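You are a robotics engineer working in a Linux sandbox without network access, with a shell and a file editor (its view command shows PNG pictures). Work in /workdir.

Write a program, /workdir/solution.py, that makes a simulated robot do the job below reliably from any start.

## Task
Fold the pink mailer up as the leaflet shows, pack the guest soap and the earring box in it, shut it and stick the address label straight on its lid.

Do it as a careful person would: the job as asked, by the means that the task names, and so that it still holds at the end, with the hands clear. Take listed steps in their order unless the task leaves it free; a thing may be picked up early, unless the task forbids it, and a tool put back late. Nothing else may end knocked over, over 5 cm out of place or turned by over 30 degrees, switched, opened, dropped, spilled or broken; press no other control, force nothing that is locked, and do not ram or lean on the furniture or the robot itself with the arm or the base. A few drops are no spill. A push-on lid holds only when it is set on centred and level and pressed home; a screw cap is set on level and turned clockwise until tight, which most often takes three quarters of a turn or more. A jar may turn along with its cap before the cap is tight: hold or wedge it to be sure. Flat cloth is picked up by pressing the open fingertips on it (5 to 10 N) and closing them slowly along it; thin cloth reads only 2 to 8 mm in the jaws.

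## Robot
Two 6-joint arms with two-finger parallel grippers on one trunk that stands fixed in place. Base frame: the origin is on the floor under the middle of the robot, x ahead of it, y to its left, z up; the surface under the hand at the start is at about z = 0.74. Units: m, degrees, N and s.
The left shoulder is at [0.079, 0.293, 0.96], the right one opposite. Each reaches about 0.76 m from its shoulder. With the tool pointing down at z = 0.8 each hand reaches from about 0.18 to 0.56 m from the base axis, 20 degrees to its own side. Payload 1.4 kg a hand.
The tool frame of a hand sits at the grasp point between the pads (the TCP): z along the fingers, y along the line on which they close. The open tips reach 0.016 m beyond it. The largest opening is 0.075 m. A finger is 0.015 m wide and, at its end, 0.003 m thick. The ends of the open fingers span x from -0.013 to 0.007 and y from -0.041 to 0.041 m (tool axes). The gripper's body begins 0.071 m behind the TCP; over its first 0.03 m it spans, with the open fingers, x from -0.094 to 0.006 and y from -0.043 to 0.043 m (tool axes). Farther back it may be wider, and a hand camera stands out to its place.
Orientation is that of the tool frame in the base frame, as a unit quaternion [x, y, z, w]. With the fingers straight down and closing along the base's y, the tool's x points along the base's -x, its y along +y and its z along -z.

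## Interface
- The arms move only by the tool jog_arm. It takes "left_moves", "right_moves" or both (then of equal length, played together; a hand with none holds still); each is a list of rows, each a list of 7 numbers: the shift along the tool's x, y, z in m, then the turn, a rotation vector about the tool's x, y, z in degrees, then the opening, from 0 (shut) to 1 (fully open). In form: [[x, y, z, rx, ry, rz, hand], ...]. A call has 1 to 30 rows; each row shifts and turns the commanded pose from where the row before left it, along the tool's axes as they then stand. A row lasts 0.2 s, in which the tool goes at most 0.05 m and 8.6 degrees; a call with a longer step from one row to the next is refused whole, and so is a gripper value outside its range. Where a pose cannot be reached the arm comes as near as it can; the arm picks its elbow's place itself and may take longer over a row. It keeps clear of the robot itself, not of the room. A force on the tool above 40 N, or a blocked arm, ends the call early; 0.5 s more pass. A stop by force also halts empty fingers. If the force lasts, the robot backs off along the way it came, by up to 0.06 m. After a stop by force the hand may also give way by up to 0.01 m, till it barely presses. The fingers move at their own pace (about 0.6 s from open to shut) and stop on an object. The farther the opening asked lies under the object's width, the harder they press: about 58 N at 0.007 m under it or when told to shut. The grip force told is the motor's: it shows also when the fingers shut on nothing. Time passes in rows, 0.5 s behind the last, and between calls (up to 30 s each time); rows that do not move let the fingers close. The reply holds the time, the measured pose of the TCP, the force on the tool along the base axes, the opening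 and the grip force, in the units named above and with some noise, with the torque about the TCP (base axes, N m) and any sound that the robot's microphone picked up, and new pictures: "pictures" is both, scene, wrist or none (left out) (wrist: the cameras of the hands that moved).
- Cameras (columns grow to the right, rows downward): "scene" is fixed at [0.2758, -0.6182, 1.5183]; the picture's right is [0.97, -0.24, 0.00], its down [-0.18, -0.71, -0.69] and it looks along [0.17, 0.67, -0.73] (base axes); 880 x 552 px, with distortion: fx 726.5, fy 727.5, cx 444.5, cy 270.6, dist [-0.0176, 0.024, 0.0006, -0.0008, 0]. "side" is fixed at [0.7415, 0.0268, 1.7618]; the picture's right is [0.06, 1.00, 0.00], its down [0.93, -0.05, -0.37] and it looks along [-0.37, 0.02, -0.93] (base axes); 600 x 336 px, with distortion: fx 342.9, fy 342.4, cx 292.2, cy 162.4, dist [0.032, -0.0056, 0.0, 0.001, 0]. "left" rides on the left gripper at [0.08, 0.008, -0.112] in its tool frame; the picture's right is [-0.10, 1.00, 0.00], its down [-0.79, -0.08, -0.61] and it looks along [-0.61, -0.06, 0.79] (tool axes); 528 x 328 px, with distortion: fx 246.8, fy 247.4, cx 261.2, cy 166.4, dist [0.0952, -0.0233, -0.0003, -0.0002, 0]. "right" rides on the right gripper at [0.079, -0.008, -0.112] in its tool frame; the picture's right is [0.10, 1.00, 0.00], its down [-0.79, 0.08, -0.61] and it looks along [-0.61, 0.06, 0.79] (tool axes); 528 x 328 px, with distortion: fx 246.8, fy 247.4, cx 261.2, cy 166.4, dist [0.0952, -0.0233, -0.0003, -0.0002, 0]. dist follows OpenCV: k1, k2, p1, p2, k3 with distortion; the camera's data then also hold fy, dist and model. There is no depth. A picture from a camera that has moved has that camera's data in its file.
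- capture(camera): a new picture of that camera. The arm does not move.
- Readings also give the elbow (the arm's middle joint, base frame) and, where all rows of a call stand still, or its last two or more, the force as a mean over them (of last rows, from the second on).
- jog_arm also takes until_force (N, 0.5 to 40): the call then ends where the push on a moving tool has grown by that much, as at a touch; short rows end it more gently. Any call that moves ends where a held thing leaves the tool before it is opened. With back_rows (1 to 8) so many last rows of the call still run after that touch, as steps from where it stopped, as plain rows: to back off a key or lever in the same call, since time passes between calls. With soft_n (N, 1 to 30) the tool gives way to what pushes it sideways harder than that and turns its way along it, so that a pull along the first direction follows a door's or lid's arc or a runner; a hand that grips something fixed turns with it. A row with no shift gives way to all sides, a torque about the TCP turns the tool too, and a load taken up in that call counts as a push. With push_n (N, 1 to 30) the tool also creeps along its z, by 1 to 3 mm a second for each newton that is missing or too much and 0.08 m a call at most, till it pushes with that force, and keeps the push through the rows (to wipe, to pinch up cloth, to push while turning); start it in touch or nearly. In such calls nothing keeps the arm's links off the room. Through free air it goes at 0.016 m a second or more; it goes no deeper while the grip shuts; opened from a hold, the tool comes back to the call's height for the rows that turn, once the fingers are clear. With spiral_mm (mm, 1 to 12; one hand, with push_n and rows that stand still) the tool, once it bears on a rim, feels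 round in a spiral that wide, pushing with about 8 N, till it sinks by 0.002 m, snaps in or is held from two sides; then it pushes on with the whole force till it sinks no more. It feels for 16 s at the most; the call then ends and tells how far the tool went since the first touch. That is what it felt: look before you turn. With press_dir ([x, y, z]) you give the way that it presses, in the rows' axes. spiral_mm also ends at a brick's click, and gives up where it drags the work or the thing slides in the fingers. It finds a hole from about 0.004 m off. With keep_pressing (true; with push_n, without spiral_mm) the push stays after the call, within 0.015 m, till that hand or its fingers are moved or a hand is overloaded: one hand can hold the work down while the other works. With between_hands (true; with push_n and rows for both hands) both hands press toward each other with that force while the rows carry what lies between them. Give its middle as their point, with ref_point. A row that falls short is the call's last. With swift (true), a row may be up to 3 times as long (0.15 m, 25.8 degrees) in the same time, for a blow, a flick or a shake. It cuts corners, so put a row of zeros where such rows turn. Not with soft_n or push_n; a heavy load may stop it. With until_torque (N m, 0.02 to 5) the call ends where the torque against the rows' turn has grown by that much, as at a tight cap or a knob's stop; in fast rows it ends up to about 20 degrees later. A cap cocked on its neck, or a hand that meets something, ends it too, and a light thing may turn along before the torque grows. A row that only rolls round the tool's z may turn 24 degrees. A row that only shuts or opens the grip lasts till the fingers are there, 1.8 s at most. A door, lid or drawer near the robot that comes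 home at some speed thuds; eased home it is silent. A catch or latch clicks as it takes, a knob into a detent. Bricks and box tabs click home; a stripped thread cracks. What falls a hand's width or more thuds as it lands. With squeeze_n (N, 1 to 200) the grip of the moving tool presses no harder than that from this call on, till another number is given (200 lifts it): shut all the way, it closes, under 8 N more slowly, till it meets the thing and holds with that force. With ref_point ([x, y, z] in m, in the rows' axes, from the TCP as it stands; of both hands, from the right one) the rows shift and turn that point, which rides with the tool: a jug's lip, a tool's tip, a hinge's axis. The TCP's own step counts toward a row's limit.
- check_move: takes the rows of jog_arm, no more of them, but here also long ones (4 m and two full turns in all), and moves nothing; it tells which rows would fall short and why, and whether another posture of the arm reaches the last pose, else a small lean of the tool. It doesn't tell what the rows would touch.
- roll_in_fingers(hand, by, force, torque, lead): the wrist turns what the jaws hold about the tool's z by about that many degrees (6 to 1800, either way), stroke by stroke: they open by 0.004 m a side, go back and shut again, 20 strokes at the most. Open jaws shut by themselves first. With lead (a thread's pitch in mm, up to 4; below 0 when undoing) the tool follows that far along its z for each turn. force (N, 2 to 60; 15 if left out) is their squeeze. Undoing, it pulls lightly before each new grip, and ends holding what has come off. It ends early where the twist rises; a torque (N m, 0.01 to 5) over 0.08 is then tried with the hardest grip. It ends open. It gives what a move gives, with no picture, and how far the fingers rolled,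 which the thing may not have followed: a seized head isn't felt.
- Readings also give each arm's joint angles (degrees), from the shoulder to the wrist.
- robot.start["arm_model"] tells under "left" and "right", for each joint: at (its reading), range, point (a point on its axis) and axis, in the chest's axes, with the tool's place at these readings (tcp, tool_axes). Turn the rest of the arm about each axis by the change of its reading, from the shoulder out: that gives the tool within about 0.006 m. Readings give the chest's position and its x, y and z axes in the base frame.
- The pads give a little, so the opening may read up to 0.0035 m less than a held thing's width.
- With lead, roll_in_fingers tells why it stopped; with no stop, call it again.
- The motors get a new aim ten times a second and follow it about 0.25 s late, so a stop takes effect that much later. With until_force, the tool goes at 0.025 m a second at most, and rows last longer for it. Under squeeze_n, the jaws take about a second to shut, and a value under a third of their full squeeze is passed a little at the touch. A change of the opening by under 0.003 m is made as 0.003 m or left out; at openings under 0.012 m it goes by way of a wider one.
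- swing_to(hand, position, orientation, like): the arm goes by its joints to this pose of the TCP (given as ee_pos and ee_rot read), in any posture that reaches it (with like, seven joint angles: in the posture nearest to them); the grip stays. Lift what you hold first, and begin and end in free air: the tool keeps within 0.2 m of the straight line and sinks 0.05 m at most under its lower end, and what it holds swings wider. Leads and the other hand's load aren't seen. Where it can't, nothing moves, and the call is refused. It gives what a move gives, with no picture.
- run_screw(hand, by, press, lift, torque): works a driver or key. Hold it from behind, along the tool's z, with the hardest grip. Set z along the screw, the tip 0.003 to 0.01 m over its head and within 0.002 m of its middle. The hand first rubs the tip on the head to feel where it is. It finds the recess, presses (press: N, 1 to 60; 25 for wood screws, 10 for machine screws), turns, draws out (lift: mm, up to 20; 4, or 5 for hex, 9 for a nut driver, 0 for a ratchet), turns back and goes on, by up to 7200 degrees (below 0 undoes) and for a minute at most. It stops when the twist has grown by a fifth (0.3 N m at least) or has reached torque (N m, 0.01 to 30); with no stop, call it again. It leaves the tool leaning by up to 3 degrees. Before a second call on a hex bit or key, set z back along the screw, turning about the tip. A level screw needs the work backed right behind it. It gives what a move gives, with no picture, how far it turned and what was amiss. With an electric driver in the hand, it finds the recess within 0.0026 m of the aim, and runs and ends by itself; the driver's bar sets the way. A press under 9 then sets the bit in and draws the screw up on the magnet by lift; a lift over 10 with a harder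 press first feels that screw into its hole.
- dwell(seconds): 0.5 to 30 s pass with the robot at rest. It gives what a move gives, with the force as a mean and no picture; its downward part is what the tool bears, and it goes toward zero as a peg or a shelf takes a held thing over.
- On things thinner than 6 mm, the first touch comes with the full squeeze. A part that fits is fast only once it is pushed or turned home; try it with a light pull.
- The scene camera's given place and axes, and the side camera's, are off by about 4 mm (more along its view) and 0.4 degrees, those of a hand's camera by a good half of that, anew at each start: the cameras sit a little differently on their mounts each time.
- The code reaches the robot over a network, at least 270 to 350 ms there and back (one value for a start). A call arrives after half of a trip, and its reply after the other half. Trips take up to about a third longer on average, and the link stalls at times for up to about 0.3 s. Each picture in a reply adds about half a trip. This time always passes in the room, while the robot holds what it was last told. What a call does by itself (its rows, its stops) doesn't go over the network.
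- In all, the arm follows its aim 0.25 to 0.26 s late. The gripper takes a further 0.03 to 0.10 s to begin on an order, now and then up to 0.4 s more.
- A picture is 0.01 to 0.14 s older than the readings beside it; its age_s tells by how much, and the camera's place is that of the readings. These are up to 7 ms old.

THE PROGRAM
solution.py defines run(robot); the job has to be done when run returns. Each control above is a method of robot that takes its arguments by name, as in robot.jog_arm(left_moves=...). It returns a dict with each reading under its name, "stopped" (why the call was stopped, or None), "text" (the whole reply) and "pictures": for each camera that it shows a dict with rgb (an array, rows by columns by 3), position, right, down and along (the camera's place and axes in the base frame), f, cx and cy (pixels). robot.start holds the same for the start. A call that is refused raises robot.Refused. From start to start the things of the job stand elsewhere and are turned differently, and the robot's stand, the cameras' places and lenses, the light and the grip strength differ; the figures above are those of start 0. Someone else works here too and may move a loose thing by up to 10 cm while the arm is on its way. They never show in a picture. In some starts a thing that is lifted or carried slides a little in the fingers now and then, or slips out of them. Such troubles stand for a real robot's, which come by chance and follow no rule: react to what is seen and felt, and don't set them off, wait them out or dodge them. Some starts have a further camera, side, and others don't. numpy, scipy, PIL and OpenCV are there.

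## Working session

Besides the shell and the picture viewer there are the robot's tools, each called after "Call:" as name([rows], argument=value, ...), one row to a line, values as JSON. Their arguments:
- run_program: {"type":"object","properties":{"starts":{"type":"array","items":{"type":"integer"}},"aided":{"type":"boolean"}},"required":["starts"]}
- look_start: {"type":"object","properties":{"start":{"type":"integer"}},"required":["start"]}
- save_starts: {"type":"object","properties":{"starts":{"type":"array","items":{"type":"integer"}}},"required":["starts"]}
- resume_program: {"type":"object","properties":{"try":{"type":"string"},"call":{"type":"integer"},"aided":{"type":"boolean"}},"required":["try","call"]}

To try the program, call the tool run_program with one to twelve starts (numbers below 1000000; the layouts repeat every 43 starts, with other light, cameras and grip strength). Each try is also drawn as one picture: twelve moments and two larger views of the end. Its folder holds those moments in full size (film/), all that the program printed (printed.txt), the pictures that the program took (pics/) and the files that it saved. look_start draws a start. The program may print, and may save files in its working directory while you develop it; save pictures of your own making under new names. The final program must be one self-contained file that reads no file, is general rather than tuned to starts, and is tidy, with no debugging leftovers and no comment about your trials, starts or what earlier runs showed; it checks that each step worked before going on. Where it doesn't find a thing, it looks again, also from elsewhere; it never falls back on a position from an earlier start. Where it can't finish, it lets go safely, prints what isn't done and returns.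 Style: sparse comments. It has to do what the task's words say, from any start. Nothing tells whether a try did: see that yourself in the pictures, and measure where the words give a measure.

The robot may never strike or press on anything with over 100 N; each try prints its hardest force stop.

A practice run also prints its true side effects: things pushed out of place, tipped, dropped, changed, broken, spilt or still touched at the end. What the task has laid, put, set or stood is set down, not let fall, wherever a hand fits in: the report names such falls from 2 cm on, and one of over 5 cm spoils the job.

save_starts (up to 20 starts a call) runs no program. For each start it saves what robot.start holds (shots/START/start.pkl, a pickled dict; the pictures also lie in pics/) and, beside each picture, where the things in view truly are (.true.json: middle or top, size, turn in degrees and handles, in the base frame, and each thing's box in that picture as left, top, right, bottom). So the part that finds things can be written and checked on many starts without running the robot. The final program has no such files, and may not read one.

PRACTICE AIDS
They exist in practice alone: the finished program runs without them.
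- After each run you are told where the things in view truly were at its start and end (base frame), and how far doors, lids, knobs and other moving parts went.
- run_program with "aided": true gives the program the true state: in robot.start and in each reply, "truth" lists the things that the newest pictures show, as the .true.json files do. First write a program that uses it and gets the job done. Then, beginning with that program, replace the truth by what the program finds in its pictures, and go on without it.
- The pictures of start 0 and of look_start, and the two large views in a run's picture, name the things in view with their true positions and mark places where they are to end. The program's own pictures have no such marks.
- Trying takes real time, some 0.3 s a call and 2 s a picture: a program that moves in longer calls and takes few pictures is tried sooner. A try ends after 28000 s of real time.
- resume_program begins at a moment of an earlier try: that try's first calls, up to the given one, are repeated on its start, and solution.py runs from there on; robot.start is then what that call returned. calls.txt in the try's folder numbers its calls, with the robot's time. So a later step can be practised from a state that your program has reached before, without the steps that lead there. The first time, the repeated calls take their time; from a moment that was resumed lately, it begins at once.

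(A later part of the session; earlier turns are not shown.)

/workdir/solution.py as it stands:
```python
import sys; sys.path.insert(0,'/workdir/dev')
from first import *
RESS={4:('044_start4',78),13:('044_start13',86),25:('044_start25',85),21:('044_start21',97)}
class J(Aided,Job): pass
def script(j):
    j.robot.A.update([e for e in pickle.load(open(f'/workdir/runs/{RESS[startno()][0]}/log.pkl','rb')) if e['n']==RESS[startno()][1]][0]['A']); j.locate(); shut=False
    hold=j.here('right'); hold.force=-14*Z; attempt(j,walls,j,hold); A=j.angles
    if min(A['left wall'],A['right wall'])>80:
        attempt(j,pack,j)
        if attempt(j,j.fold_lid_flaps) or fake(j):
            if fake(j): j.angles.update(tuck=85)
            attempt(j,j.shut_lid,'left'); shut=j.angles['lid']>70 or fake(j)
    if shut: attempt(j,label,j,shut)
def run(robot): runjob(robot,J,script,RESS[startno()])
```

```bash
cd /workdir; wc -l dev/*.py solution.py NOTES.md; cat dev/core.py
```

```text
    24 dev/common.py
   628 dev/core.py
   623 dev/core_ctx11.py
     5 dev/dry.py
    96 dev/exp.py
   118 dev/first.py
    29 dev/fric.py
    26 dev/geom.py
   131 dev/harness.py
   649 dev/job.py
   564 dev/job_ctx10.py
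   584 dev/job_ctx11.py
   600 dev/job_ctx12.py
   392 dev/job_ctx9.py
   155 dev/job_old.py
    24 dev/kfit.py
    24 dev/kin.py
    74 dev/lib.py
    18 dev/local.py
    59 dev/outl.py
     8 dev/pics.py
    16 dev/replay.py
    30 dev/scan.py
    20 dev/sheet.py
    12 dev/show.py
   143 dev/sim.py
    22 dev/stiff.py
    15 dev/summ.py
    26 dev/t_fing.py
    15 dev/t_fing2.py
    35 dev/wfit.py
    14 solution.py
    48 NOTES.md
  5227 total
import re

import cv2
import numpy as np
from scipy.ndimage import map_coordinates
from scipy.spatial.transform import Rotation

# Lengths are in mm and angles in degrees. The mailer's frame has its origin on the table under
# the middle of the base, X to the right and Y toward the lid.
HANDS = ("left", "right")
OTHER = {"left": "right", "right": "left"}
SIDE = {"left": -1, "right": 1}
TABLE = 740.0
X, Y, Z = np.eye(3)
OPEN = 75.0
CARD = 3.0


class Trouble(Exception):
    pass


class Unreachable(Trouble):
    pass


class Blocked(Trouble):
    pass


def vec(*v):
    return np.array(v, float)


def unit(v):
    return np.asarray(v, float) / np.linalg.norm(v)


def sin(a):
    return np.sin(np.radians(a))


def cos(a):
    return np.cos(np.radians(a))


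def wrap(a, period=360.0):
    return (a + period / 2) % period - period / 2


def rot(v):
    return cv2.Rodrigues(np.radians(np.asarray(v, float)))[0]


def rotvec(R):
    return np.degrees(cv2.Rodrigues(R)[0].ravel())


def pose(p=(0, 0, 0), R=None):
    T = np.eye(4)
    T[:3, 3] = p
    if R is not None:
        T[:3, :3] = R
    return T


def inv(T):
    return pose(-T[:3, :3].T @ T[:3, 3], T[:3, :3].T)


def at(T, P):
    return np.asarray(P, float) @ T[:3, :3].T + T[:3, 3]


def about(point, v):
    R = rot(v)
    return pose(point - R @ point, R)


def nudge(x):
    return pose(x[:3], rot(x[3:]))


def offset(T):
    return np.r_[T[:3, 3], rotvec(T[:3, :3])]


def blend(A, B, s):
    R = A[:3, :3] @ rot(s * rotvec(A[:3, :3].T @ B[:3, :3]))
    return pose(A[:3, 3] + s * (B[:3, 3] - A[:3, 3]), R)


def flat_pose(x, y, yaw):
    return pose((x, y, TABLE), rot((0, 0, yaw)))


def yaw_of(T):
    return np.degrees(np.arctan2(T[1, 0], T[0, 0]))


def carried(T):
    """Turns a small shift and turn in T's frame into the same motion in T's parent frame."""
    R = T[:3, :3]
    A = np.zeros((6, 6))
    A[:3, :3] = A[3:, 3:] = R
    A[:3, 3:] = np.cross(T[:3, 3], R.T).T * np.pi / 180
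    return A


# ---------------------------------------------------------------- the blank

def make_panels():
    def mirrored(half):
        return half + [(-x, y) for x, y in half[::-1] if x]

    def strip(a, b, ya, yb):
        return [(a, -ya), (b, -yb), (b, yb), (a, ya)]

    panels = {
        "base": (None, None, None, strip(-93.3, 93.3, 51.5, 51.5)),
        "front": ("base", (0, -51.5), -X, mirrored(
            [(0, -102), (7, -105), (10, -112), (90, -112), (90, -51.5)])),
        "back": ("base", (0, 51.5), X, mirrored([(90, 51.5), (90, 112.4)])),
        "lid": ("back", (0, 112.4), X, mirrored([(82.1, 112.4), (82.1, 212.1)])),
        "tuck": ("lid", (0, 212.1), X, mirrored([(79, 212.1), (79, 250), (74, 262), (62, 267)])),
    }
    ear = [(90, 54), (135, 54), (139, 58), (139, 94), (114, 109), (90, 110)]
    wing = [(82.1, 113), (100, 118), (120, 133), (135, 158), (135, 188), (82.1, 205)]
    for hand, s in SIDE.items():
        for name, parent, x, shape in (
                ("front ear", "front", 90, [(a, -b) for a, b in ear[::-1]]),
                ("back ear", "back", 90, ear),
                ("wing", "lid", 82.1, wing),
                ("wall", "base", 93.3, strip(93.3, 154.3, 52, 52)),
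                ("top", hand + " wall", 154.3, strip(154.3, 161.1, 50, 50)),
                ("inner", hand + " top", 161.1, strip(161.1, 221, 48, 46))):
            panels[f"{hand} {name}"] = (parent, (s * x, 0), -s * Y, [(s * a, b) for a, b in shape[::s]])
    return panels


PANELS = make_panels()


def panel_poses(angles):
    T = {}
    for name, (parent, point, axis, _) in PANELS.items():
        if parent is None:
            T[name] = np.eye(4)
        else:
            T[name] = T[parent] @ about(vec(*point, CARD / 2), axis * angles.get(name, 0.0))
    return T


def panel_rim(shape, step=4.0, trim=3.0):
    P = np.c_[shape, np.full(len(shape), CARD)]
    rim = []
    for a, b in zip(P, np.roll(P, -1, 0)):
        t = unit(b - a)
        rim += [(a + t * s, t, np.cross(t, Z)) for s in np.arange(trim, np.linalg.norm(b - a) - trim + 1, step)]
    return np.array(rim)


def blank_outline():
    shapes = [np.array(panel[3], np.float32) for panel in PANELS.values()]
    rim, owner = [], []
    for name, panel in PANELS.items():
        for point in panel_rim(panel[3]):
            if all(cv2.pointPolygonTest(s, tuple((point[0] + 5 * point[2])[:2]), False) < 0 for s in shapes):
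                rim.append(point)
                owner.append(name)
    return np.array(rim), np.array(owner)


OUTLINE, OWNER = blank_outline()

# Silhouette of an open finger (tool frame): its outer edge, then the far edge of its inner face.
FINGER_EDGES = ([(7, 55.3, -38), (7, 49.3, -24), (7, 43.9, -10), (7, 41.7, 4), (7, 40.5, 10)],
                [(-7.8, 37.5, 12), (-18.2, 37.5, 0), (-27, 37.5, -14), (-37.5, 37.5, -30)])
FINGER_END = (5.4, 38.7, 16)
TIP = vec(-1, 0, 16)


# ---------------------------------------------------------------- pictures

class View:
    def __init__(self, picture):
        self.rgb = np.ascontiguousarray(picture["rgb"])
        axes = np.stack([picture["right"], picture["down"], picture["along"]], 1)
        self.T = pose(1000 * np.asarray(picture["position"]), Rotation.from_matrix(axes).as_matrix())
        self.focal = vec(picture["f"], picture.get("fy", picture["f"]))
        self.centre = vec(picture["cx"], picture["cy"])
        self.dist = list(picture.get("dist", [0.0] * 5))
        self.log = np.log(cv2.GaussianBlur(self.rgb.astype(np.float32), (0, 0), 0.7) + 12)
        self.light = self.log.mean(2)
        self.pink = self.log[..., 2] - self.log[..., 1]
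        self.dark = np.percentile(self.light, 80) - 0.65

    def pixels(self, P):
        """Projects points given in the camera's frame."""
        z = np.maximum(P[..., 2], 1e-3)
        x, y = P[..., 0] / z, P[..., 1] / z
        k1, k2, p1, p2, k3 = self.dist
        r2 = np.minimum(x * x + y * y, 2.2)
        g = 1 + r2 * (k1 + r2 * (k2 + r2 * k3))
        u = np.stack([x * g + 2 * p1 * x * y + p2 * (r2 + 2 * x * x),
                      y * g + 2 * p2 * x * y + p1 * (r2 + 2 * y * y)], -1)
        return np.clip(u * self.focal + self.centre, -1e4, 1e4)

    def project(self, P):
        return self.pixels(at(inv(self.T), P))

    def sample(self, image, u):
        return map_coordinates(image, [u[..., 1], u[..., 0]], order=1, cval=np.nan)

    def from_above(self, image, grid):
        u = self.project(grid).astype(np.float32)
        return cv2.remap(image, u[..., 0], u[..., 1], cv2.INTER_LINEAR, borderValue=(np.nan,) * 4)

    def edges(self, T, rim, reach, fingers=False):
        """Seeks the edge across each rim point (place, tangent, outward). T leads to the camera's frame."""
        Q = at(T, rim[:, 0])
        u = self.pixels(Q)
        n = (self.pixels(at(T, rim[:, 0] + rim[:, 1])) - u)[:, ::-1] * (1, -1)
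        n *= np.sign(((self.pixels(at(T, rim[:, 0] + rim[:, 2])) - u) * n).sum(1))[:, None]
        n /= np.linalg.norm(n, axis=1)[:, None] + 1e-9
        s = np.arange(-reach - 2, reach + 2.01, 0.5)
        line = u[:, None] + n[:, None] * s[:, None]
        light = self.sample(self.light, line)
        if fingers:
            level = np.exp(light)
            drop = (level[:, 8:] - level[:, :-8]) / 250 * (light[:, :-8] < self.dark)
        else:
            pink = self.sample(self.pink, line)
            drop = (pink[:, :-8] - pink[:, 8:]) * (np.minimum(light[:, :-8], light[:, 8:]) > self.dark)
        drop = np.nan_to_num(drop)
        peak = drop.max(1)
        near = abs(np.arange(drop.shape[1]) - drop.argmax(1)[:, None]) < 7
        w = np.clip(drop - 0.6 * peak[:, None], 0, None) * near
        miss = w @ s[4:-4] / (w.sum(1) + 1e-9)
        slope = np.stack([((self.pixels(at(nudge(e * 0.05), Q)) - u) * n).sum(1) / 0.05 for e in np.eye(6)], 1)
        return miss, slope, (peak > 0.17) & (abs(miss) < reach - 0.6)

    def fit(self, T, rim, reaches, spread, fingers=False):
        """Refines T. Returns it, its information matrix in the camera's frame and the points that agree."""
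        prior = np.diag(1 / np.asarray(spread, float) ** 2) if np.ndim(spread) == 1 else spread
        T0 = T
        for reach in reaches:
            miss, slope, found = self.edges(T, rim, reach, fingers)
            gone = offset(T @ inv(T0))
            x = np.zeros(6)
            for _ in range(6):
                w = found / (1 + ((miss - slope @ x) / max(reach / 5, 0.5)) ** 2) / max(reach / 4, 1) ** 2
                info = slope.T @ (slope * w[:, None])
                x = np.linalg.solve(info + prior, slope.T @ (w * miss) - prior @ gone)
            T = nudge(x) @ T
        return T, info, found & (abs(miss - slope @ x) < 1.2)


def finger_rim():
    rim = []
    for edge, outward in zip(FINGER_EDGES, (Y, -Y)):
        edge = np.array(edge, float)
        for a, b in zip(edge[:-1], edge[1:]):
            rim += [(a + s * (b - a), unit(b - a), outward) for s in (0.2, 0.5, 0.8)]
    rim = np.array(rim + [(FINGER_END, Y, Z)] * 3)
    return np.concatenate([rim, rim * (1, -1, 1)])


FINGERS = finger_rim()


# ---------------------------------------------------------------- arms

class Arm:
    JOINTS = [0, 1, 3, 4, 5, 6]
    STIFFNESS = vec(270, 400, 300, 17, 14, 9)

    def __init__(self, model, chest):
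        pick = lambda key: np.array(model[key], float)[self.JOINTS]
        self.home, self.limits = pick("at"), pick("range")
        self.points = at(chest, 1000 * pick("point"))
        self.axes = np.array([chest[:3, :3] @ unit(a) for a in pick("axis")])
        axes = Rotation.from_matrix(np.array(model["tool_axes"]).T).as_matrix()
        self.tool = chest @ pose(1000 * np.array(model["tcp"]), axes)
        self.error = np.zeros(6)
        self.mount = np.eye(4)

    def chain(self, q):
        T, points, axes = np.eye(4), [], []
        for p, a, turn in zip(self.points, self.axes, q - self.home):
            points.append(at(T, p))
            axes.append(T[:3, :3] @ a)
            T = T @ about(p, a * turn)
        return T @ self.tool, np.array(points), np.array(axes)

    def forward(self, q):
        return self.chain(q)[0]

    def guess(self, T):
        wrist = at(T, (-43, 0, -167))[:2] - self.points[0, :2]
        heading = np.degrees(np.arctan2(wrist[1], wrist[0]))
        roll = wrap(np.degrees(np.arctan2(-T[1, 0], -T[0, 0])) - heading)
        sense = np.sign(self.axes[0, 2])
        return vec(sense * heading, 35, 80, 50, 90, -sense * np.clip(roll, -110, 110))

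    def solve(self, T, near=None):
        for q in ([] if near is None else [near]) + [self.guess(T)]:
            for _ in range(30):
                C, points, axes = self.chain(q)
                e = np.r_[T[:3, 3] - C[:3, 3], 3 * rotvec(T[:3, :3] @ C[:3, :3].T)]
                if e @ e < 0.003:
                    return q
                J = np.c_[np.radians(np.cross(axes, C[:3, 3] - points)), 3 * axes].T
                dq = np.linalg.solve(J.T @ J + 0.002 * np.eye(6), J.T @ e)
                q = np.clip(q + dq * min(1, 25 / abs(dq).max()), self.limits[:, 0] - 6, self.limits[:, 1] + 6)
        raise Unreachable("a pose is out of reach")

    def joints_for(self, T, near=None, margin=0.5):
        """The joint readings at which the tool truly is at T."""
        q = self.solve(T, near) - self.error
        if (q < self.limits[:, 0] + margin).any() or (q > self.limits[:, 1] - margin).any():
            raise Unreachable("a pose lies beyond a joint's range")
        return q

    def room(self, q):
        """How far the wrist, the gripper and its camera stay from the robot's own base."""
        T, points, _ = self.chain(q)
        parts = np.r_[points[3:], at(T, [(88, 0, -124), (-72, 24, -93), (-72, -24, -93)])]
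        beyond = np.maximum(parts[:, [0, 2]] - (180, 863), 0)
        return (np.linalg.norm(beyond, axis=1) - (38, 36, 33, 20, 24, 24)).min()

    def hull(self, q):
        """Balls (centres, radii) that cover the hand and the forearm."""
        T, points, _ = self.chain(q)
        hand = np.array([(-1, 0, 12, 6), (-12, 0, -20, 18), (-18, 0, -55, 28), (-55, 0, -60, 24), (88, 0, -124, 20),
                         (40, 0, -124, 10), (-43, 0, -120, 33), *((x, y, -93, 24) for x in (-16, -72) for y in (-24, 24))])
        links = [a + s * (b - a) for a, b in zip(points[2:], points[3:]) for s in (0.25, 0.5, 0.75, 1)]
        return np.r_[at(T, hand[:, :3]), links], np.r_[hand[:, 3], [37] * len(links)]

    def strain(self, q, force, tip, moment):
        """How far the soft joints' aim has to lead for the tool's tip to exert that force and moment."""
        T, points, axes = self.chain(q + self.error)
        return np.degrees((np.cross(axes, at(T, tip) - points) @ force / 1000 + axes @ moment) / self.STIFFNESS)

    def truly(self, q, reading):
        return self.forward(q + self.error) @ inv(self.forward(q)) @ reading


class Calibration:
    """Finds each arm's joint errors and camera seat from its pictures of the blank and of its own fingers."""

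    def __init__(self, arms):
        self.arms = arms
        self.seat = {h: (np.diag([1 / 2.3 ** 2] * 3 + [1 / 0.3 ** 2] * 3), np.zeros(6)) for h in HANDS}
        self.sights, self.places, self.priors = [], [], []

    def new_place(self, M, spread):
        self.places.append(M)
        self.priors.append((M, 1 / np.asarray(spread, float) ** 2))

    def add_fingers(self, hand, view, reading):
        T0 = inv(view.T) @ reading
        T, info, good = view.fit(T0, FINGERS, (9, 5, 3), [2.3] * 3 + [0.3] * 3, fingers=True)
        if good.sum() > 20:
            H, b = self.seat[hand]
            self.seat[hand] = (H + info / 8, b + info / 8 @ offset(T0 @ inv(T)))

    def add(self, hand, q, given, T, info):
        floor = carried(pose((0, 0, 130)))
        floor = floor @ np.diag([0.6 ** 2] * 3 + [0.2 ** 2] * 3) @ floor.T
        weight = np.linalg.inv(np.linalg.inv(info / 6 + 1e-6 * np.eye(6)) + floor)
        self.sights.append((hand, q, given, T, weight, len(self.places) - 1))

    def solve(self):
        size = 25 + 3 * len(self.places)
        for turn_no in range(4):
            H, b = np.zeros((size, size)), np.zeros(size)
            for k, hand in enumerate(HANDS):
                arm, (seat, pull) = self.arms[hand], self.seat[hand]
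                joints, mount = slice(12 * k, 12 * k + 6), slice(12 * k + 6, 12 * k + 12)
                H[joints, joints] = np.diag(1 / vec(1, 2, 2.5, 3, 3, 3) ** 2)
                b[joints] = -H[joints, joints] @ arm.error
                H[mount, mount] = seat
                b[mount] = pull - seat @ offset(arm.mount)
            H[24, 24] = 1 / 1.5 ** 2
            b[24] = (TABLE - self.places[0][2, 3]) * H[24, 24]
            for i, (M, (M0, weight)) in enumerate(zip(self.places, self.priors)):
                place = slice(25 + 3 * i, 28 + 3 * i)
                H[place, place] = np.diag(weight)
                b[place] = weight * offset(inv(M) @ M0)[[0, 1, 5]]
            self.misfit = []
            for hand, q, given, T, weight, i in self.sights:
                arm, k = self.arms[hand], HANDS.index(hand)
                C = arm.truly(q, given) @ arm.mount
                _, points, axes = arm.chain(q + arm.error)
                local = carried(inv(C))
                J = np.zeros((6, size))
                J[:, 12 * k:12 * k + 6] = local @ np.c_[np.radians(np.cross(points, axes)), axes].T
                J[:, 12 * k + 6:12 * k + 12] = np.eye(6)
                J[:, [25 + 3 * i, 26 + 3 * i, 27 + 3 * i, 24]] = -carried(inv(C) @ self.places[i])[:, [0, 1, 5, 2]]
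                e = offset(inv(C) @ self.places[i] @ inv(T))
                self.misfit.append(e @ weight @ e)
                if turn_no > 1:
                    weight = weight / (1 + self.misfit[-1] / 25)
                H += J.T @ weight @ J
                b += J.T @ weight @ e
            x = np.linalg.solve(H, b)
            for k, hand in enumerate(HANDS):
                self.arms[hand].error = self.arms[hand].error + x[12 * k:12 * k + 6]
                self.arms[hand].mount = self.arms[hand].mount @ nudge(x[12 * k + 6:12 * k + 12])
            for i, (dx, dy, turn) in enumerate(x[25:].reshape(-1, 3)):
                self.places[i] = self.places[i] @ nudge(vec(dx, dy, x[24], 0, 0, turn))
        self.covariance = np.linalg.inv(H)
        return self.places[-1]


def table_grid(centre, half, cell, height):
    x = np.arange(-half, half + cell / 2, cell)
    gx, gy = np.meshgrid(centre[0] + x, centre[1] + x)
    return np.stack([gx, gy, np.full_like(gx, TABLE + height)], -1)


def card_evidence(view, grid):
    """Per cell of the grid: +1 on pink card, -1 on anything else that is lit, 0 where hidden or unseen."""
    red = view.log[..., 0] - view.log[..., 1]
    card = (view.pink > -0.07) & (red > 0.13)
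    image = np.where(view.light > view.dark, np.where(card, 1, -1), 0).astype(np.float32)
    return np.nan_to_num(view.from_above(image, grid))


def match_blank(evidence, grid, yaws):
    cell = grid[0, 1, 0] - grid[0, 0, 0]
    half = int(300 / cell)
    padded = np.pad(evidence, half).astype(np.float32)
    best = (-np.inf,)
    for yaw in yaws:
        mask = np.zeros((2 * half + 1,) * 2, np.uint8)
        R = rot((0, 0, yaw))[:2, :2]
        for panel in PANELS.values():
            corners = np.array(panel[3]) @ R.T / cell + half
            cv2.fillPoly(mask, [np.round(16 * corners).astype(np.int32)], 1, shift=4)
        ring = cv2.dilate(mask, np.ones((int(40 / cell) | 1,) * 2, np.uint8))
        score = cv2.matchTemplate(padded, 2.0 * mask.astype(np.float32) - ring, cv2.TM_CCORR) / ring.sum()
        j, i = np.unravel_index(score.argmax(), score.shape)
        if score[j, i] > best[0]:
            best = (score[j, i], flat_pose(*grid[j, i, :2], yaw))
    return best


# ---------------------------------------------------------------- moving

def facing(point, body):
    """Tool axes with the fingers along point and the gripper's body, opposite its camera, toward body."""
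    z = unit(point)
    x = unit(z * (z @ body) - body)
    return np.c_[x, np.cross(z, x), z]


def leaning(*tilts):
    """The fingers' direction: down, tilted by each (direction, angle)."""
    return unit(sum((np.asarray(d) * sin(a) / cos(a) for d, a in tilts), -Z))


def finger_tip(R, side, gap, x=-1.0):
    """The end of the inner face of the finger that lies toward side."""
    return vec(x, np.sign(R[:, 1] @ side) * gap / 2, 16)


def placed(M, p, R, tip=TIP):
    return M @ pose(np.asarray(p, float) - R @ tip, R)


class Rig:
    def __init__(self, robot):
        self.robot = robot
        self.reply = robot.start
        axes = Rotation.from_matrix(np.array(self.reply["chest axes"]).T).as_matrix()
        chest = pose(1000 * np.array(self.reply["chest position"]), axes)
        self.arms = {h: Arm(self.reply["arm_model"][h], chest) for h in HANDS}
        self.aim = {h: self.reading(h) for h in HANDS}
        self.gap = {h: OPEN for h in HANDS}
        self.adrift = set()

    def reading(self, hand):
        return pose(1000 * np.array(self.reply[hand + "_ee_pos"]),
                    Rotation.from_quat(self.reply[hand + "_ee_rot"]).as_matrix())

    def joints(self, hand):
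        return np.array(self.reply[hand + "_joint angles"], float)[Arm.JOINTS]

    def width(self, hand):
        return 1000 * self.reply[hand + "_width"]

    def tool(self, hand):
        return self.arms[hand].truly(self.joints(hand), self.reading(hand))

    def command(self, hand, T, force=(0, 0, 0), tip=TIP, moment=(0, 0, 0)):
        arm = self.arms[hand]
        q = arm.joints_for(T, self.joints(hand))
        lead = arm.strain(q, force, tip, moment)
        while abs(lead).max() > 0.5 and arm.room(q + lead) < 3:
            lead *= 0.85
        return arm.forward(q + lead)

    def reaches(self, hand, *poses, room=5):
        arm = self.arms[hand]
        try:
            for T in poses:
                q = arm.joints_for(T, margin=3)
                arm.solve(pose(8 * unit(T[:3, 3] - arm.points[1])) @ T, q)
                if arm.room(q) < room:
                    return False
        except Unreachable:
            return False
        return True

    def apart(self, left, right):
        """The clearance between the arms with their tools at these poses."""
        (a, ra), (b, rb) = (self.arms[h].hull(self.arms[h].joints_for(T)) for h, T in zip(HANDS, (left, right)))
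        return (np.linalg.norm(a[:, None] - b, axis=2) - ra[:, None] - rb).min()

    def eased(self, hand, T, most=40):
        """T, with the fingers leaning away from or toward the shoulder as far as is needed to reach it."""
        tip = at(T, TIP)
        outward = unit((tip - self.arms[hand].points[0]) * (1, 1, 0))
        for lean in sorted(range(-most, most + 1, 4), key=lambda a: abs(a - 1)):
            leant = about(tip, np.cross(outward, Z) * lean) @ T
            if self.reaches(hand, leant):
                return leant
        raise Unreachable("a place is out of reach")

    def play(self, paths, gaps=None, rest=0, pictures="none", **options):
        """Runs rows of commanded poses. Returns False if a held thing left the fingers on the way."""
        gaps = gaps or {}
        paths = {h: list(paths.get(h) or [self.aim[h]]) for h in HANDS if h in paths or h in gaps}
        count = max(len(p) for p in [*paths.values(), *map(np.atleast_1d, gaps.values())]) + rest
        pad = lambda items: list(items) + [items[-1]] * (count - len(items))
        paths = {h: pad(p) for h, p in paths.items()}
        gaps = {h: pad(np.atleast_1d(gaps.get(h, self.gap[h]))) for h in paths}
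        done, kept = 0, True
        while done < count:
            part, rows = {}, {}
            for h, path in paths.items():
                part[h] = [self.aim[h]]
                for T in path[done:done + 30]:
                    d = offset(inv(part[h][-1]) @ T)
                    share = min(1, 49 / (np.linalg.norm(d[:3]) + 1e-9), 8.5 / (np.linalg.norm(d[3:]) + 1e-9))
                    part[h].append(part[h][-1] @ nudge(share * d))
                steps = [offset(inv(a) @ b) / (1000, 1000, 1000, 1, 1, 1) for a, b in zip(part[h], part[h][1:])]
                rows[h + "_moves"] = [[*map(float, s), float(np.clip(g / OPEN, 0, 1))]
                                      for s, g in zip(steps, gaps[h][done:])]
            row = min(count - done, 30)
            self.reply = self.robot.jog_arm(**rows, pictures=pictures if done + row == count else "none", **options)
            why = self.reply["stopped"] or "".join(str(v) for k, v in self.reply.items() if "out of reach" in k)
            named = re.search(r"row (\d+)", why)
            row = min(row, int(named.group(1))) if named else row
            done += row
            for h in paths:
                self.gap[h] = gaps[h][done - 1]
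                self.aim[h] = self.reading(h) if why else part[h][row]
            if why:
                self.adrift |= set(HANDS)
                kept = False
                if "left the tool" not in why:
                    raise Blocked(why)
        return kept

    def settle(self):
        """After a stop the commanded pose is known only roughly; a swing in free air sets it anew."""
        for hand in sorted(self.adrift):
            T = self.aim[hand]
            try:
                self.reply = self.robot.swing_to(
                    hand=hand, position=list(T[:3, 3] / 1000), like=list(self.reply[hand + "_joint angles"]),
                    orientation=list(Rotation.from_matrix(T[:3, :3]).as_quat()))
            except self.robot.Refused:
                continue
            self.adrift.discard(hand)

    def line(self, hand, commands, step=35.0, turn=8.0, start=None):
        path, last = [], self.aim[hand] if start is None else start
        for T in commands:
            d = offset(inv(last) @ T)
            n = max(1, int(np.ceil(max(np.linalg.norm(d[:3]) / step, np.linalg.norm(d[3:]) / turn) - 1e-6)))
            path += [blend(last, T, (i + 1) / n) for i in range(n)]
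            last = T
        return path

    def route(self, hand, poses, step=35.0, turn=8.0, start=None):
        return self.line(hand, [self.command(hand, T) for T in poses], step, turn, start)

    def move(self, hand, poses, gap=None, step=35.0, **options):
        return self.play({hand: self.route(hand, poses, step)}, None if gap is None else {hand: gap}, **options)

    def swing(self, hand, T, start=None):
        """Rows to T on which the tool goes straight and the wrist rolls the way that its range allows."""
        arm = self.arms[hand]
        start = self.aim[hand] if start is None else start
        a, b = arm.solve(start, self.joints(hand)), arm.joints_for(T)
        end = arm.forward(b)
        for n in range(1, 80):
            d = offset(inv(start) @ end)
            if n < max(np.linalg.norm(d[:3]) / 45, np.linalg.norm(d[3:]) / 8.3):
                continue
            path = [start] + [arm.forward(a + (b - a) * (i + 1) / n) for i in range(n)]
            for i, P in enumerate(path[1:]):
                P[2, 3] = max(P[2, 3], start[2, 3] + (end[2, 3] - start[2, 3]) * (i + 1) / n - 3)
            steps = np.array([offset(inv(p) @ q) for p, q in zip(path, path[1:])])
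            if np.linalg.norm(steps[:, :3], axis=1).max() < 48 and np.linalg.norm(steps[:, 3:], axis=1).max() < 8.5:
                return path[1:]
        raise Unreachable("no way to a pose")

    def rise(self, hand, height, step=30.0):
        lack = height - at(self.tool(hand), TIP)[2]
        return self.route(hand, [self.eased(hand, pose(Z * lack) @ self.tool(hand))], step) if lack > 8 else []

    def cross(self, hand, T, height, step=30.0, start=None):
        """Rows across at a clear height and down to T."""
        above = self.eased(hand, pose(Z * max(0, height - at(T, TIP)[2])) @ T)
        path = self.swing(hand, above, start)
        return path if np.allclose(above, T) else path + self.route(hand, [T], step, start=path[-1])

    def view(self, camera):
        picture = self.reply.get("pictures", {}).get(camera)
        return View(picture if picture is not None else self.robot.capture(camera=camera)["pictures"][camera])

    def camera(self, hand, view):
        return self.arms[hand].truly(self.joints(hand), view.T) @ self.arms[hand].mount
```

```bash
cd /workdir; sed -n 1,330p dev/job.py
```

```text
from core import *

FEEDER, LID = 75.0, 64.0
PALM = vec(6, 0, -71)


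def flat_rim(angles):
    T = panel_poses(angles)
    return OUTLINE[[T[name][2, 2] > 0.9999 for name in OWNER]]


class Stroke:
    """Rows for one hand, laid out in the mailer's frame as the path of one fingertip."""

    def __init__(self, rig, hand, R, side=(0, 0, 0), gap=0.0):
        self.rig, self.hand = rig, hand
        self.finger = np.sign(np.round(R[:, 1] @ side, 3))
        self.p, self.R, self.gap, self.force = None, R, gap, np.zeros(3)
        self.path, self.gaps, self.forces = [], [], []
        self.floor, self.moment, self.bears = 0.0, np.zeros(3), None

    def tip(self, R, gap):
        return vec(np.clip(-1 - 30 * R[2, 0], -5, 4.5), self.finger * gap / 2, 16)

    def pose(self, p, R, gap):
        return placed(self.rig.M, p + self.floor * Z, R, self.tip(R, gap))

    def add(self, rows):
        self.path += rows
        self.gaps += [self.gap] * len(rows)
        self.forces += [self.force] * len(rows)
        return self

    def arrive(self, p, height=90, step=25.0):
        gap, self.gap, self.p = self.gap, self.rig.gap[self.hand], np.asarray(p, float)
        self.add(self.rig.rise(self.hand, TABLE + height, step))
        self.gap = gap
        start = self.path[-1] if self.path else None
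        return self.add(self.rig.cross(self.hand, self.pose(p, self.R, gap), TABLE + height, step, start))

    def to(self, p=None, R=None, gap=None, force=(0, 0, 0), step=12.0, rows=1, moment=(0, 0, 0)):
        p = self.p if p is None else np.asarray(p, float)
        R, gap = self.R if R is None else R, self.gap if gap is None else gap
        p0, R0, gap0, force0, moment0, turn = self.p, self.R, self.gap, self.force, self.moment, rotvec(R @ self.R.T)
        sizes = np.linalg.norm(p - p0) / step, np.linalg.norm(turn) / 7, abs(gap - gap0) / 20, rows
        arm = self.rig.arms[self.hand]
        bend = arm.joints_for(self.pose(p, R, gap)) - arm.joints_for(self.pose(p0, R0, gap0))
        count = int(np.ceil(max(*sizes, abs(bend[:4]).max() / max(4, step / 3)) - 1e-6))
        for s in np.arange(1, count + 1) / count:
            self.p, self.R = p0 + s * (p - p0), rot(s * turn) @ R0
            self.gap, self.force = gap0 + s * (gap - gap0), force0 + s * (force - force0)
            self.moment, axes = moment0 + s * (moment - moment0), self.rig.M[:3, :3]
            T = self.rig.command(self.hand, self.pose(self.p, self.R, self.gap),
                                 axes @ self.force, self.tip(self.R, self.gap) if self.bears is None else self.bears, axes @ self.moment)
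            self.add(self.rig.line(self.hand, [T], 45, 8.4, self.path[-1] if self.path else None))
        return self

    def reached(self):
        return at(inv(self.rig.M) @ self.rig.tool(self.hand), self.tip(self.R, self.gap)) - self.floor * Z

    def touched(self, height):
        """Takes heights from here on from the surface that the fingertip presses on."""
        error = self.reached()[2] - height
        self.floor, self.p = self.floor + error, self.p - error * Z

    def stay(self):
        """Goes on from where the fingertip now is."""
        self.p = self.reached() * (1, 1, 0) + self.p * Z

    def rebase(self, turned=False):
        self.R = self.rig.M[:3, :3].T @ self.rig.tool(self.hand)[:3, :3] if turned else self.R
        self.p = self.reached()
        return self

    def by(self, d, **how):
        return self.to(self.p + d, **how)

    def wait(self, rows):
        return self.to(force=self.force, rows=rows, moment=self.moment)


class Crease:
    """A crease of the flat blank, and the upright plane in which its flap is folded."""

    def __init__(self, origin, inward, length):
        self.origin, self.inward, self.length = vec(*origin, 0), inward, length

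    def point(self, u, z):
        return self.origin + u * self.inward + z * Z

    def along(self, angle):
        return Z * sin(angle) - self.inward * cos(angle)

    def arc(self, angle, radius):
        return self.origin + Z * CARD / 2 + radius * self.along(angle)

    def tilted(self, R, tilt):
        return rot(np.cross(self.inward, Z) * tilt) @ R


def upright(body, lean):
    return facing(leaning((body, lean)), body)


LABEL_PIN = facing(leaning((X, 30), (Y, -5)), X * cos(25) + Y * sin(25))


class Job(Rig):
    def __init__(self, robot):
        super().__init__(robot)
        self.calibration = Calibration(self.arms)
        self.angles = {}
        self.M = None

    def find_blank(self):
        view = self.view("scene")
        grid = table_grid((430, 0), 400, 8, CARD)
        _, M = match_blank(card_evidence(view, grid), grid, range(0, 360, 6))
        T, _, _ = view.fit(inv(view.T) @ M, OUTLINE, (12, 7, 4, 3), [30] * 3 + [2] * 3)
        M = view.T @ T
        ray = M[:3, 3] - view.T[:3, 3]
        self.M = flat_pose(*(M[:3, 3] + ray * (TABLE - M[2, 3]) / ray[2] / 2)[:2], yaw_of(M))
        self.calibration.new_place(self.M, (7, 7, 0.6))

    def sight(self, hand, rough=False):
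        """Adds a hand's picture of the flat parts of the blank to the calibration."""
        view = self.view(hand)
        given = view.T
        if self.width(hand) > OPEN - 1:
            self.calibration.add_fingers(hand, view, self.reading(hand))
        view.T, M, rim = self.camera(hand, view), self.M, flat_rim(self.angles)
        if rough:
            grid = table_grid(M[:2, 3], 330, 5, CARD)
            _, M = match_blank(card_evidence(view, grid), grid, yaw_of(M) + np.arange(-12, 13, 3))
        reaches = (22, 14, 8, 5, 3, 3) if rough else (12, 7, 4, 3)
        T, info, good = view.fit(inv(view.T) @ M, rim, reaches, [25] * 3 + [5] * 3)
        if good.sum() > 40:
            self.calibration.add(hand, self.joints(hand), given, T, info)

    def calibrate(self):
        centre = flat_pose(max(self.M[0, 3], 380), self.M[1, 3], -90)
        for k, (p, lean, body) in enumerate((
                ((170, -40, 170), [], (-0.8, 0.6)),
                ((175, 40, 110), [(-X, 15)], (-1, -0.4)),
                ((120, -110, 110), [(-X, 30)], (0, 1)),
                ((175, -20, 100), [(Y, 30)], (-1, 0.1)))):
            paths = {}
            for h, s in SIDE.items():
                flip = vec(s, 1, 1)
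                R = facing(leaning(*lean) * flip, vec(*body, 0) * flip)
                paths[h] = self.cross(h, self.eased(h, placed(centre, p * flip, R)), TABLE + 100)
            self.play(paths, rest=1, pictures="wrist")
            for h in HANDS:
                self.sight(h, rough=k == 0)
            self.M = self.calibration.solve()

    def locate(self):
        pass

    def run(self, *strokes, **options):
        paths = {s.hand: s.path for s in strokes}
        gaps = {s.hand: [self.gap[s.hand]] + s.gaps for s in strokes}
        for s in strokes:
            s.path, s.gaps, s.forces = [], [], []
        return self.play(paths, gaps, **options)

    def here(self, hand):
        """A stroke that begins where the hand is."""
        T = inv(self.M) @ self.tool(hand)
        stroke = Stroke(self, hand, T[:3, :3], gap=self.gap[hand])
        stroke.p = stroke.reached()
        return stroke

    def pin(self, hand, p, force=9, height=100, lean=25, tilt=8, heading=0, above=14):
        """Shut fingers, leaning away from the other hand, that press on the card."""
        inward = -SIDE[hand] * X
        R = facing(leaning((inward, lean), (Y, tilt)), inward * cos(heading) + Y * sin(heading))
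        p = vec(*p, CARD)[:3]
        high = pose(Z * above) @ placed(self.M, p, R)
        R = self.M[:3, :3].T @ self.eased(hand, high)[:3, :3]
        stroke = Stroke(self, hand, R).arrive(p + (above - CARD) * Z, height)
        return stroke.to(p, step=6).to(force=-Z * force, rows=2)

    def aside(self, hand, height=120):
        s, square = SIDE[hand], inv(self.M) @ flat_pose(*self.M[:2, 3], -90)
        T = self.eased(hand, placed(self.M @ square, (s * 210, -40, 140), upright(unit((-s, 1, 0)), 10)))
        return Stroke(self, hand, self.M[:3, :3].T @ T[:3, :3], gap=OPEN).arrive(at(square, (s * 210, -40, 140)), height)

    def clear(self):
        holding = {hand: self.width(hand) + 22 for hand in HANDS if self.gap[hand] < self.width(hand) - 1.5}
        if holding:
            self.play({}, holding, rest=2)
        strokes = [self.aside(hand) for hand in HANDS]
        self.run(*(stroke.wait(1) for stroke in strokes), pictures="wrist")
        for hand in HANDS:
            drift = offset(inv(self.aim[hand]) @ self.reading(hand))
            if np.linalg.norm(drift[:3]) > 9 or np.linalg.norm(drift[3:]) > 3:
                self.aim[hand] = self.reading(hand)
                self.adrift.add(hand)
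        self.settle()
        self.locate()

    def stance(self, hand, crease, body, lean, *keys):
        """Tool axes for work on a crease: leaning along it no more than it takes to reach the keys (u, z, tilt)."""
        for lean in range(lean, 40, 3):
            R = upright(body, lean)
            if self.reaches(hand, *(placed(self.M, crease.point(u, z), crease.tilted(R, tilt)) for u, z, tilt in keys)):
                return R
        raise Unreachable("a flap is out of reach")

    def catch(self, hand, crease, R, pin, push=6):
        """Sets one fingertip on the table and lets it slide up against a flat flap's cut edge."""
        length = crease.length
        stroke = Stroke(self, hand, crease.tilted(R, 4), -crease.inward, OPEN)
        stroke.arrive(crease.point(-length - 6, 10), 70).to(crease.point(-length - 6, -2), force=-7 * Z, step=5)
        self.run(stroke.wait(1))
        stroke.touched(0)
        stroke.to(crease.point(-length, 0), force=push * crease.inward - 7 * Z, rows=2)
        stroke.to(force=push * crease.inward - Z, rows=5)
        self.brace(pin, stroke)
        return stroke

    def brace(self, pin, stroke, share=0.6):
        """Lets the pinning hand lean against the stroke's push, row by row."""
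        for force in stroke.forces[len(pin.path):]:
            pin.to(force=pin.force * Z - share * force * (1, 1, 0), rows=1, step=200)

    def carry(self, stroke, pin, crease, R, keys):
        """Takes a flap through the keys: angle, radius less its length, tilt, opening, thrust along it, push across it."""
        for angle, short, tilt, gap, thrust, push in keys:
            force = push * crease.along(angle + 90) - thrust * crease.along(angle)
            stroke.to(crease.arc(angle, crease.length - short) - Z, crease.tilted(R, tilt), gap, force, step=18)
        self.brace(pin, stroke)

    def let_up(self, stroke, pin, crease, start=155):
        for angle in range(start, 60, -20):
            stroke.to(crease.arc(angle, crease.length - 8), step=20)
        stroke.to(crease.arc(70, crease.length + 25), step=20)
        self.brace(pin, stroke)
        self.run(stroke, pin, pictures="wrist")

    def fold_back_ear(self, hand, thrust=10):
        s = SIDE[hand]
        crease = Crease((s * 90, 76), -s * X, 49)
        R = self.stance(hand, crease, Y, 3, (30, 50, 0), (60, 5, 20))
        pin = self.pin(OTHER[hand], (-s * 46, 82), 20, lean=30)
        self.run(pin, self.aside(hand), pictures="wrist")
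        self.locate()
        pin.stay()
        if self.angles.get(hand + " back ear", 0) < 12:
            stroke = self.catch(hand, crease, R, pin)
            self.carry(stroke, pin, crease, R, [(angle, 0, 4, OPEN, share * thrust, 1)
                                                for angle, share in ((8, 0.8), (20, 1), (35, 1), (50, 0.8))])
            self.carry(stroke, pin, crease, R, ((68, 0, 6, 55, 5, 2), (88, 4, 12, 35, 3, 2)))
        else:
            stroke = Stroke(self, hand, crease.tilted(R, 20), -crease.inward, 35).arrive(crease.point(-58, 4), 70)
            self.carry(stroke, pin, crease, R, [(angle, short, 20, 35, 0, 1) for angle, short in ((4, 4), (20, 7), (45, 10), (68, 10), (88, 10))])
        self.run(stroke, pin, pictures="wrist")
        self.carry(stroke, pin, crease, R, [(angle, 10, 20, 25, 0, push) for angle, push in ((108, 2), (130, 3), (150, 3), (172, 9))])
        self.run(stroke, pin, pictures="wrist")
        self.let_up(stroke, pin, crease)

    def crease_back(self, hand):
        """Bends the back wall up once, so that the base rocks off the table when that wall is pressed down."""
        stroke, lean = self.take_back_ear(hand, 0, (34, 31), 0)
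        turn = 62 - lean
        self.turn_back(stroke, turn)
        self.run(stroke, pictures="wrist")
        self.turn_back(stroke, -0.55 * turn, 3)
        self.run(stroke.to(gap=36).wait(1).by(vec(0, -15, 55), step=25), pictures="wrist")

    def scoop(self, hand, crease, R, u, z, tilt=29):
        """Slides one open finger down past a raised edge at (u, z) and in under it."""
        slope = sin(tilt) / cos(tilt)
        stroke = Stroke(self, hand, crease.tilted(R, tilt), -crease.inward, OPEN)
        stroke.arrive(crease.point(u - 12 - 10 * slope, z + 10), 125)
        stroke.to(crease.point(u - 9 + (z - 8) * slope, 8), step=15)
        return stroke.to(crease.point(u + 3 + (z - 8) * slope, 8))

    def fold_front(self, hand):
        """Gets a finger under the front wall while the base is rocked up, then folds the wall right over."""
        s = SIDE[hand]
        crease, R = Crease((s * 40, -51.5), Y, 60.5), upright(-s * X, 26)
        on_base = lambda: self.pin(OTHER[hand], (-s * 30, 21), 22, 50, lean=33, tilt=-4, heading=35, above=26)
        raised = self.angles["front"] > 25
        pin = on_base() if raised else self.pin(OTHER[hand], (-s * 25, 84), 12, lean=32, tilt=-4, heading=30, above=28)
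        self.run(pin, self.aside(hand), pictures="wrist")
        self.locate()
        pin.stay()
        _, y, z = at(self.rocked(not raised) @ self.in_panel("front"), (0, -112, 0))
        stroke = self.scoop(hand, crease, R, y + 51.5, min(z, 60))
        self.run(stroke, pictures="wrist")
        if not raised:
            pin = on_base()
            self.run(pin, pictures="wrist")
            self.locate()
            pin.stay()
        self.carry(stroke, pin, crease, R, (
            (34, 16, 28, OPEN, 0, 4), (56, 14, 28, 65, 0, 5), (76, 14, 24, 50, 0, 6),
            (94, 13, 21, 38, 0, 6), (112, 13, 21, 30, 0, 6)))
        self.run(stroke, pin, pictures="wrist")
        self.locate()
        if self.angles["front"] < 75:
            raise Trouble("the front wall did not come up")
        pin.stay()
        self.carry(stroke, pin, crease, R, [(angle, 10, 21, 25, 0, push) for angle, push in ((134, 7), (148, 10), (154, 18))])
        self.run(stroke.wait(1), pin, pictures="wrist")
        self.let_up(stroke, pin, crease, 135)

    def rocked(self, pinned=True):
        """The base's pose while the back wall is pinned flat."""
        return about(vec(0, 51.5, CARD / 2), -X * self.angles["back"] * pinned)

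    def crease_side(self, hand):
        """Gets a finger under the end of a side flap while the base is rocked up, and bends the flap up."""
        s = SIDE[hand]
        self.run(self.pin(OTHER[hand], (-s * 30, 84), 14, 110, lean=18, tilt=-3, heading=10, above=30), self.aside(hand), pictures="wrist")
        self.locate()
        base, flap = self.rocked(), Crease((s * 93.3, -30), -s * X, 128)
        _, y, z = at(base, flap.origin)
        crease = Crease((s * 93.3, y), -s * X, 128)
        R = self.stance(hand, crease, Y, 3, (-130, 8, 29))
        stroke = self.scoop(hand, crease, R, -128, z + 128 * sin(self.angles[hand + " wall"]))
        for angle, radius in ((2, 112), (14, 110), (28, 110), (42, 110), (55, 110), (67, 110), (78, 110)):
            stroke.to(at(base, flap.arc(angle, radius)), force=1.5 * flap.along(angle + 90), step=22)
        self.run(stroke, pictures="wrist")
        self.run(stroke.to(at(base, flap.arc(56, 116)), step=25).to(at(base, flap.arc(46, 160)), step=22), pictures="wrist")

    def fold_front_ear(self, hand):
        s = SIDE[hand]
```

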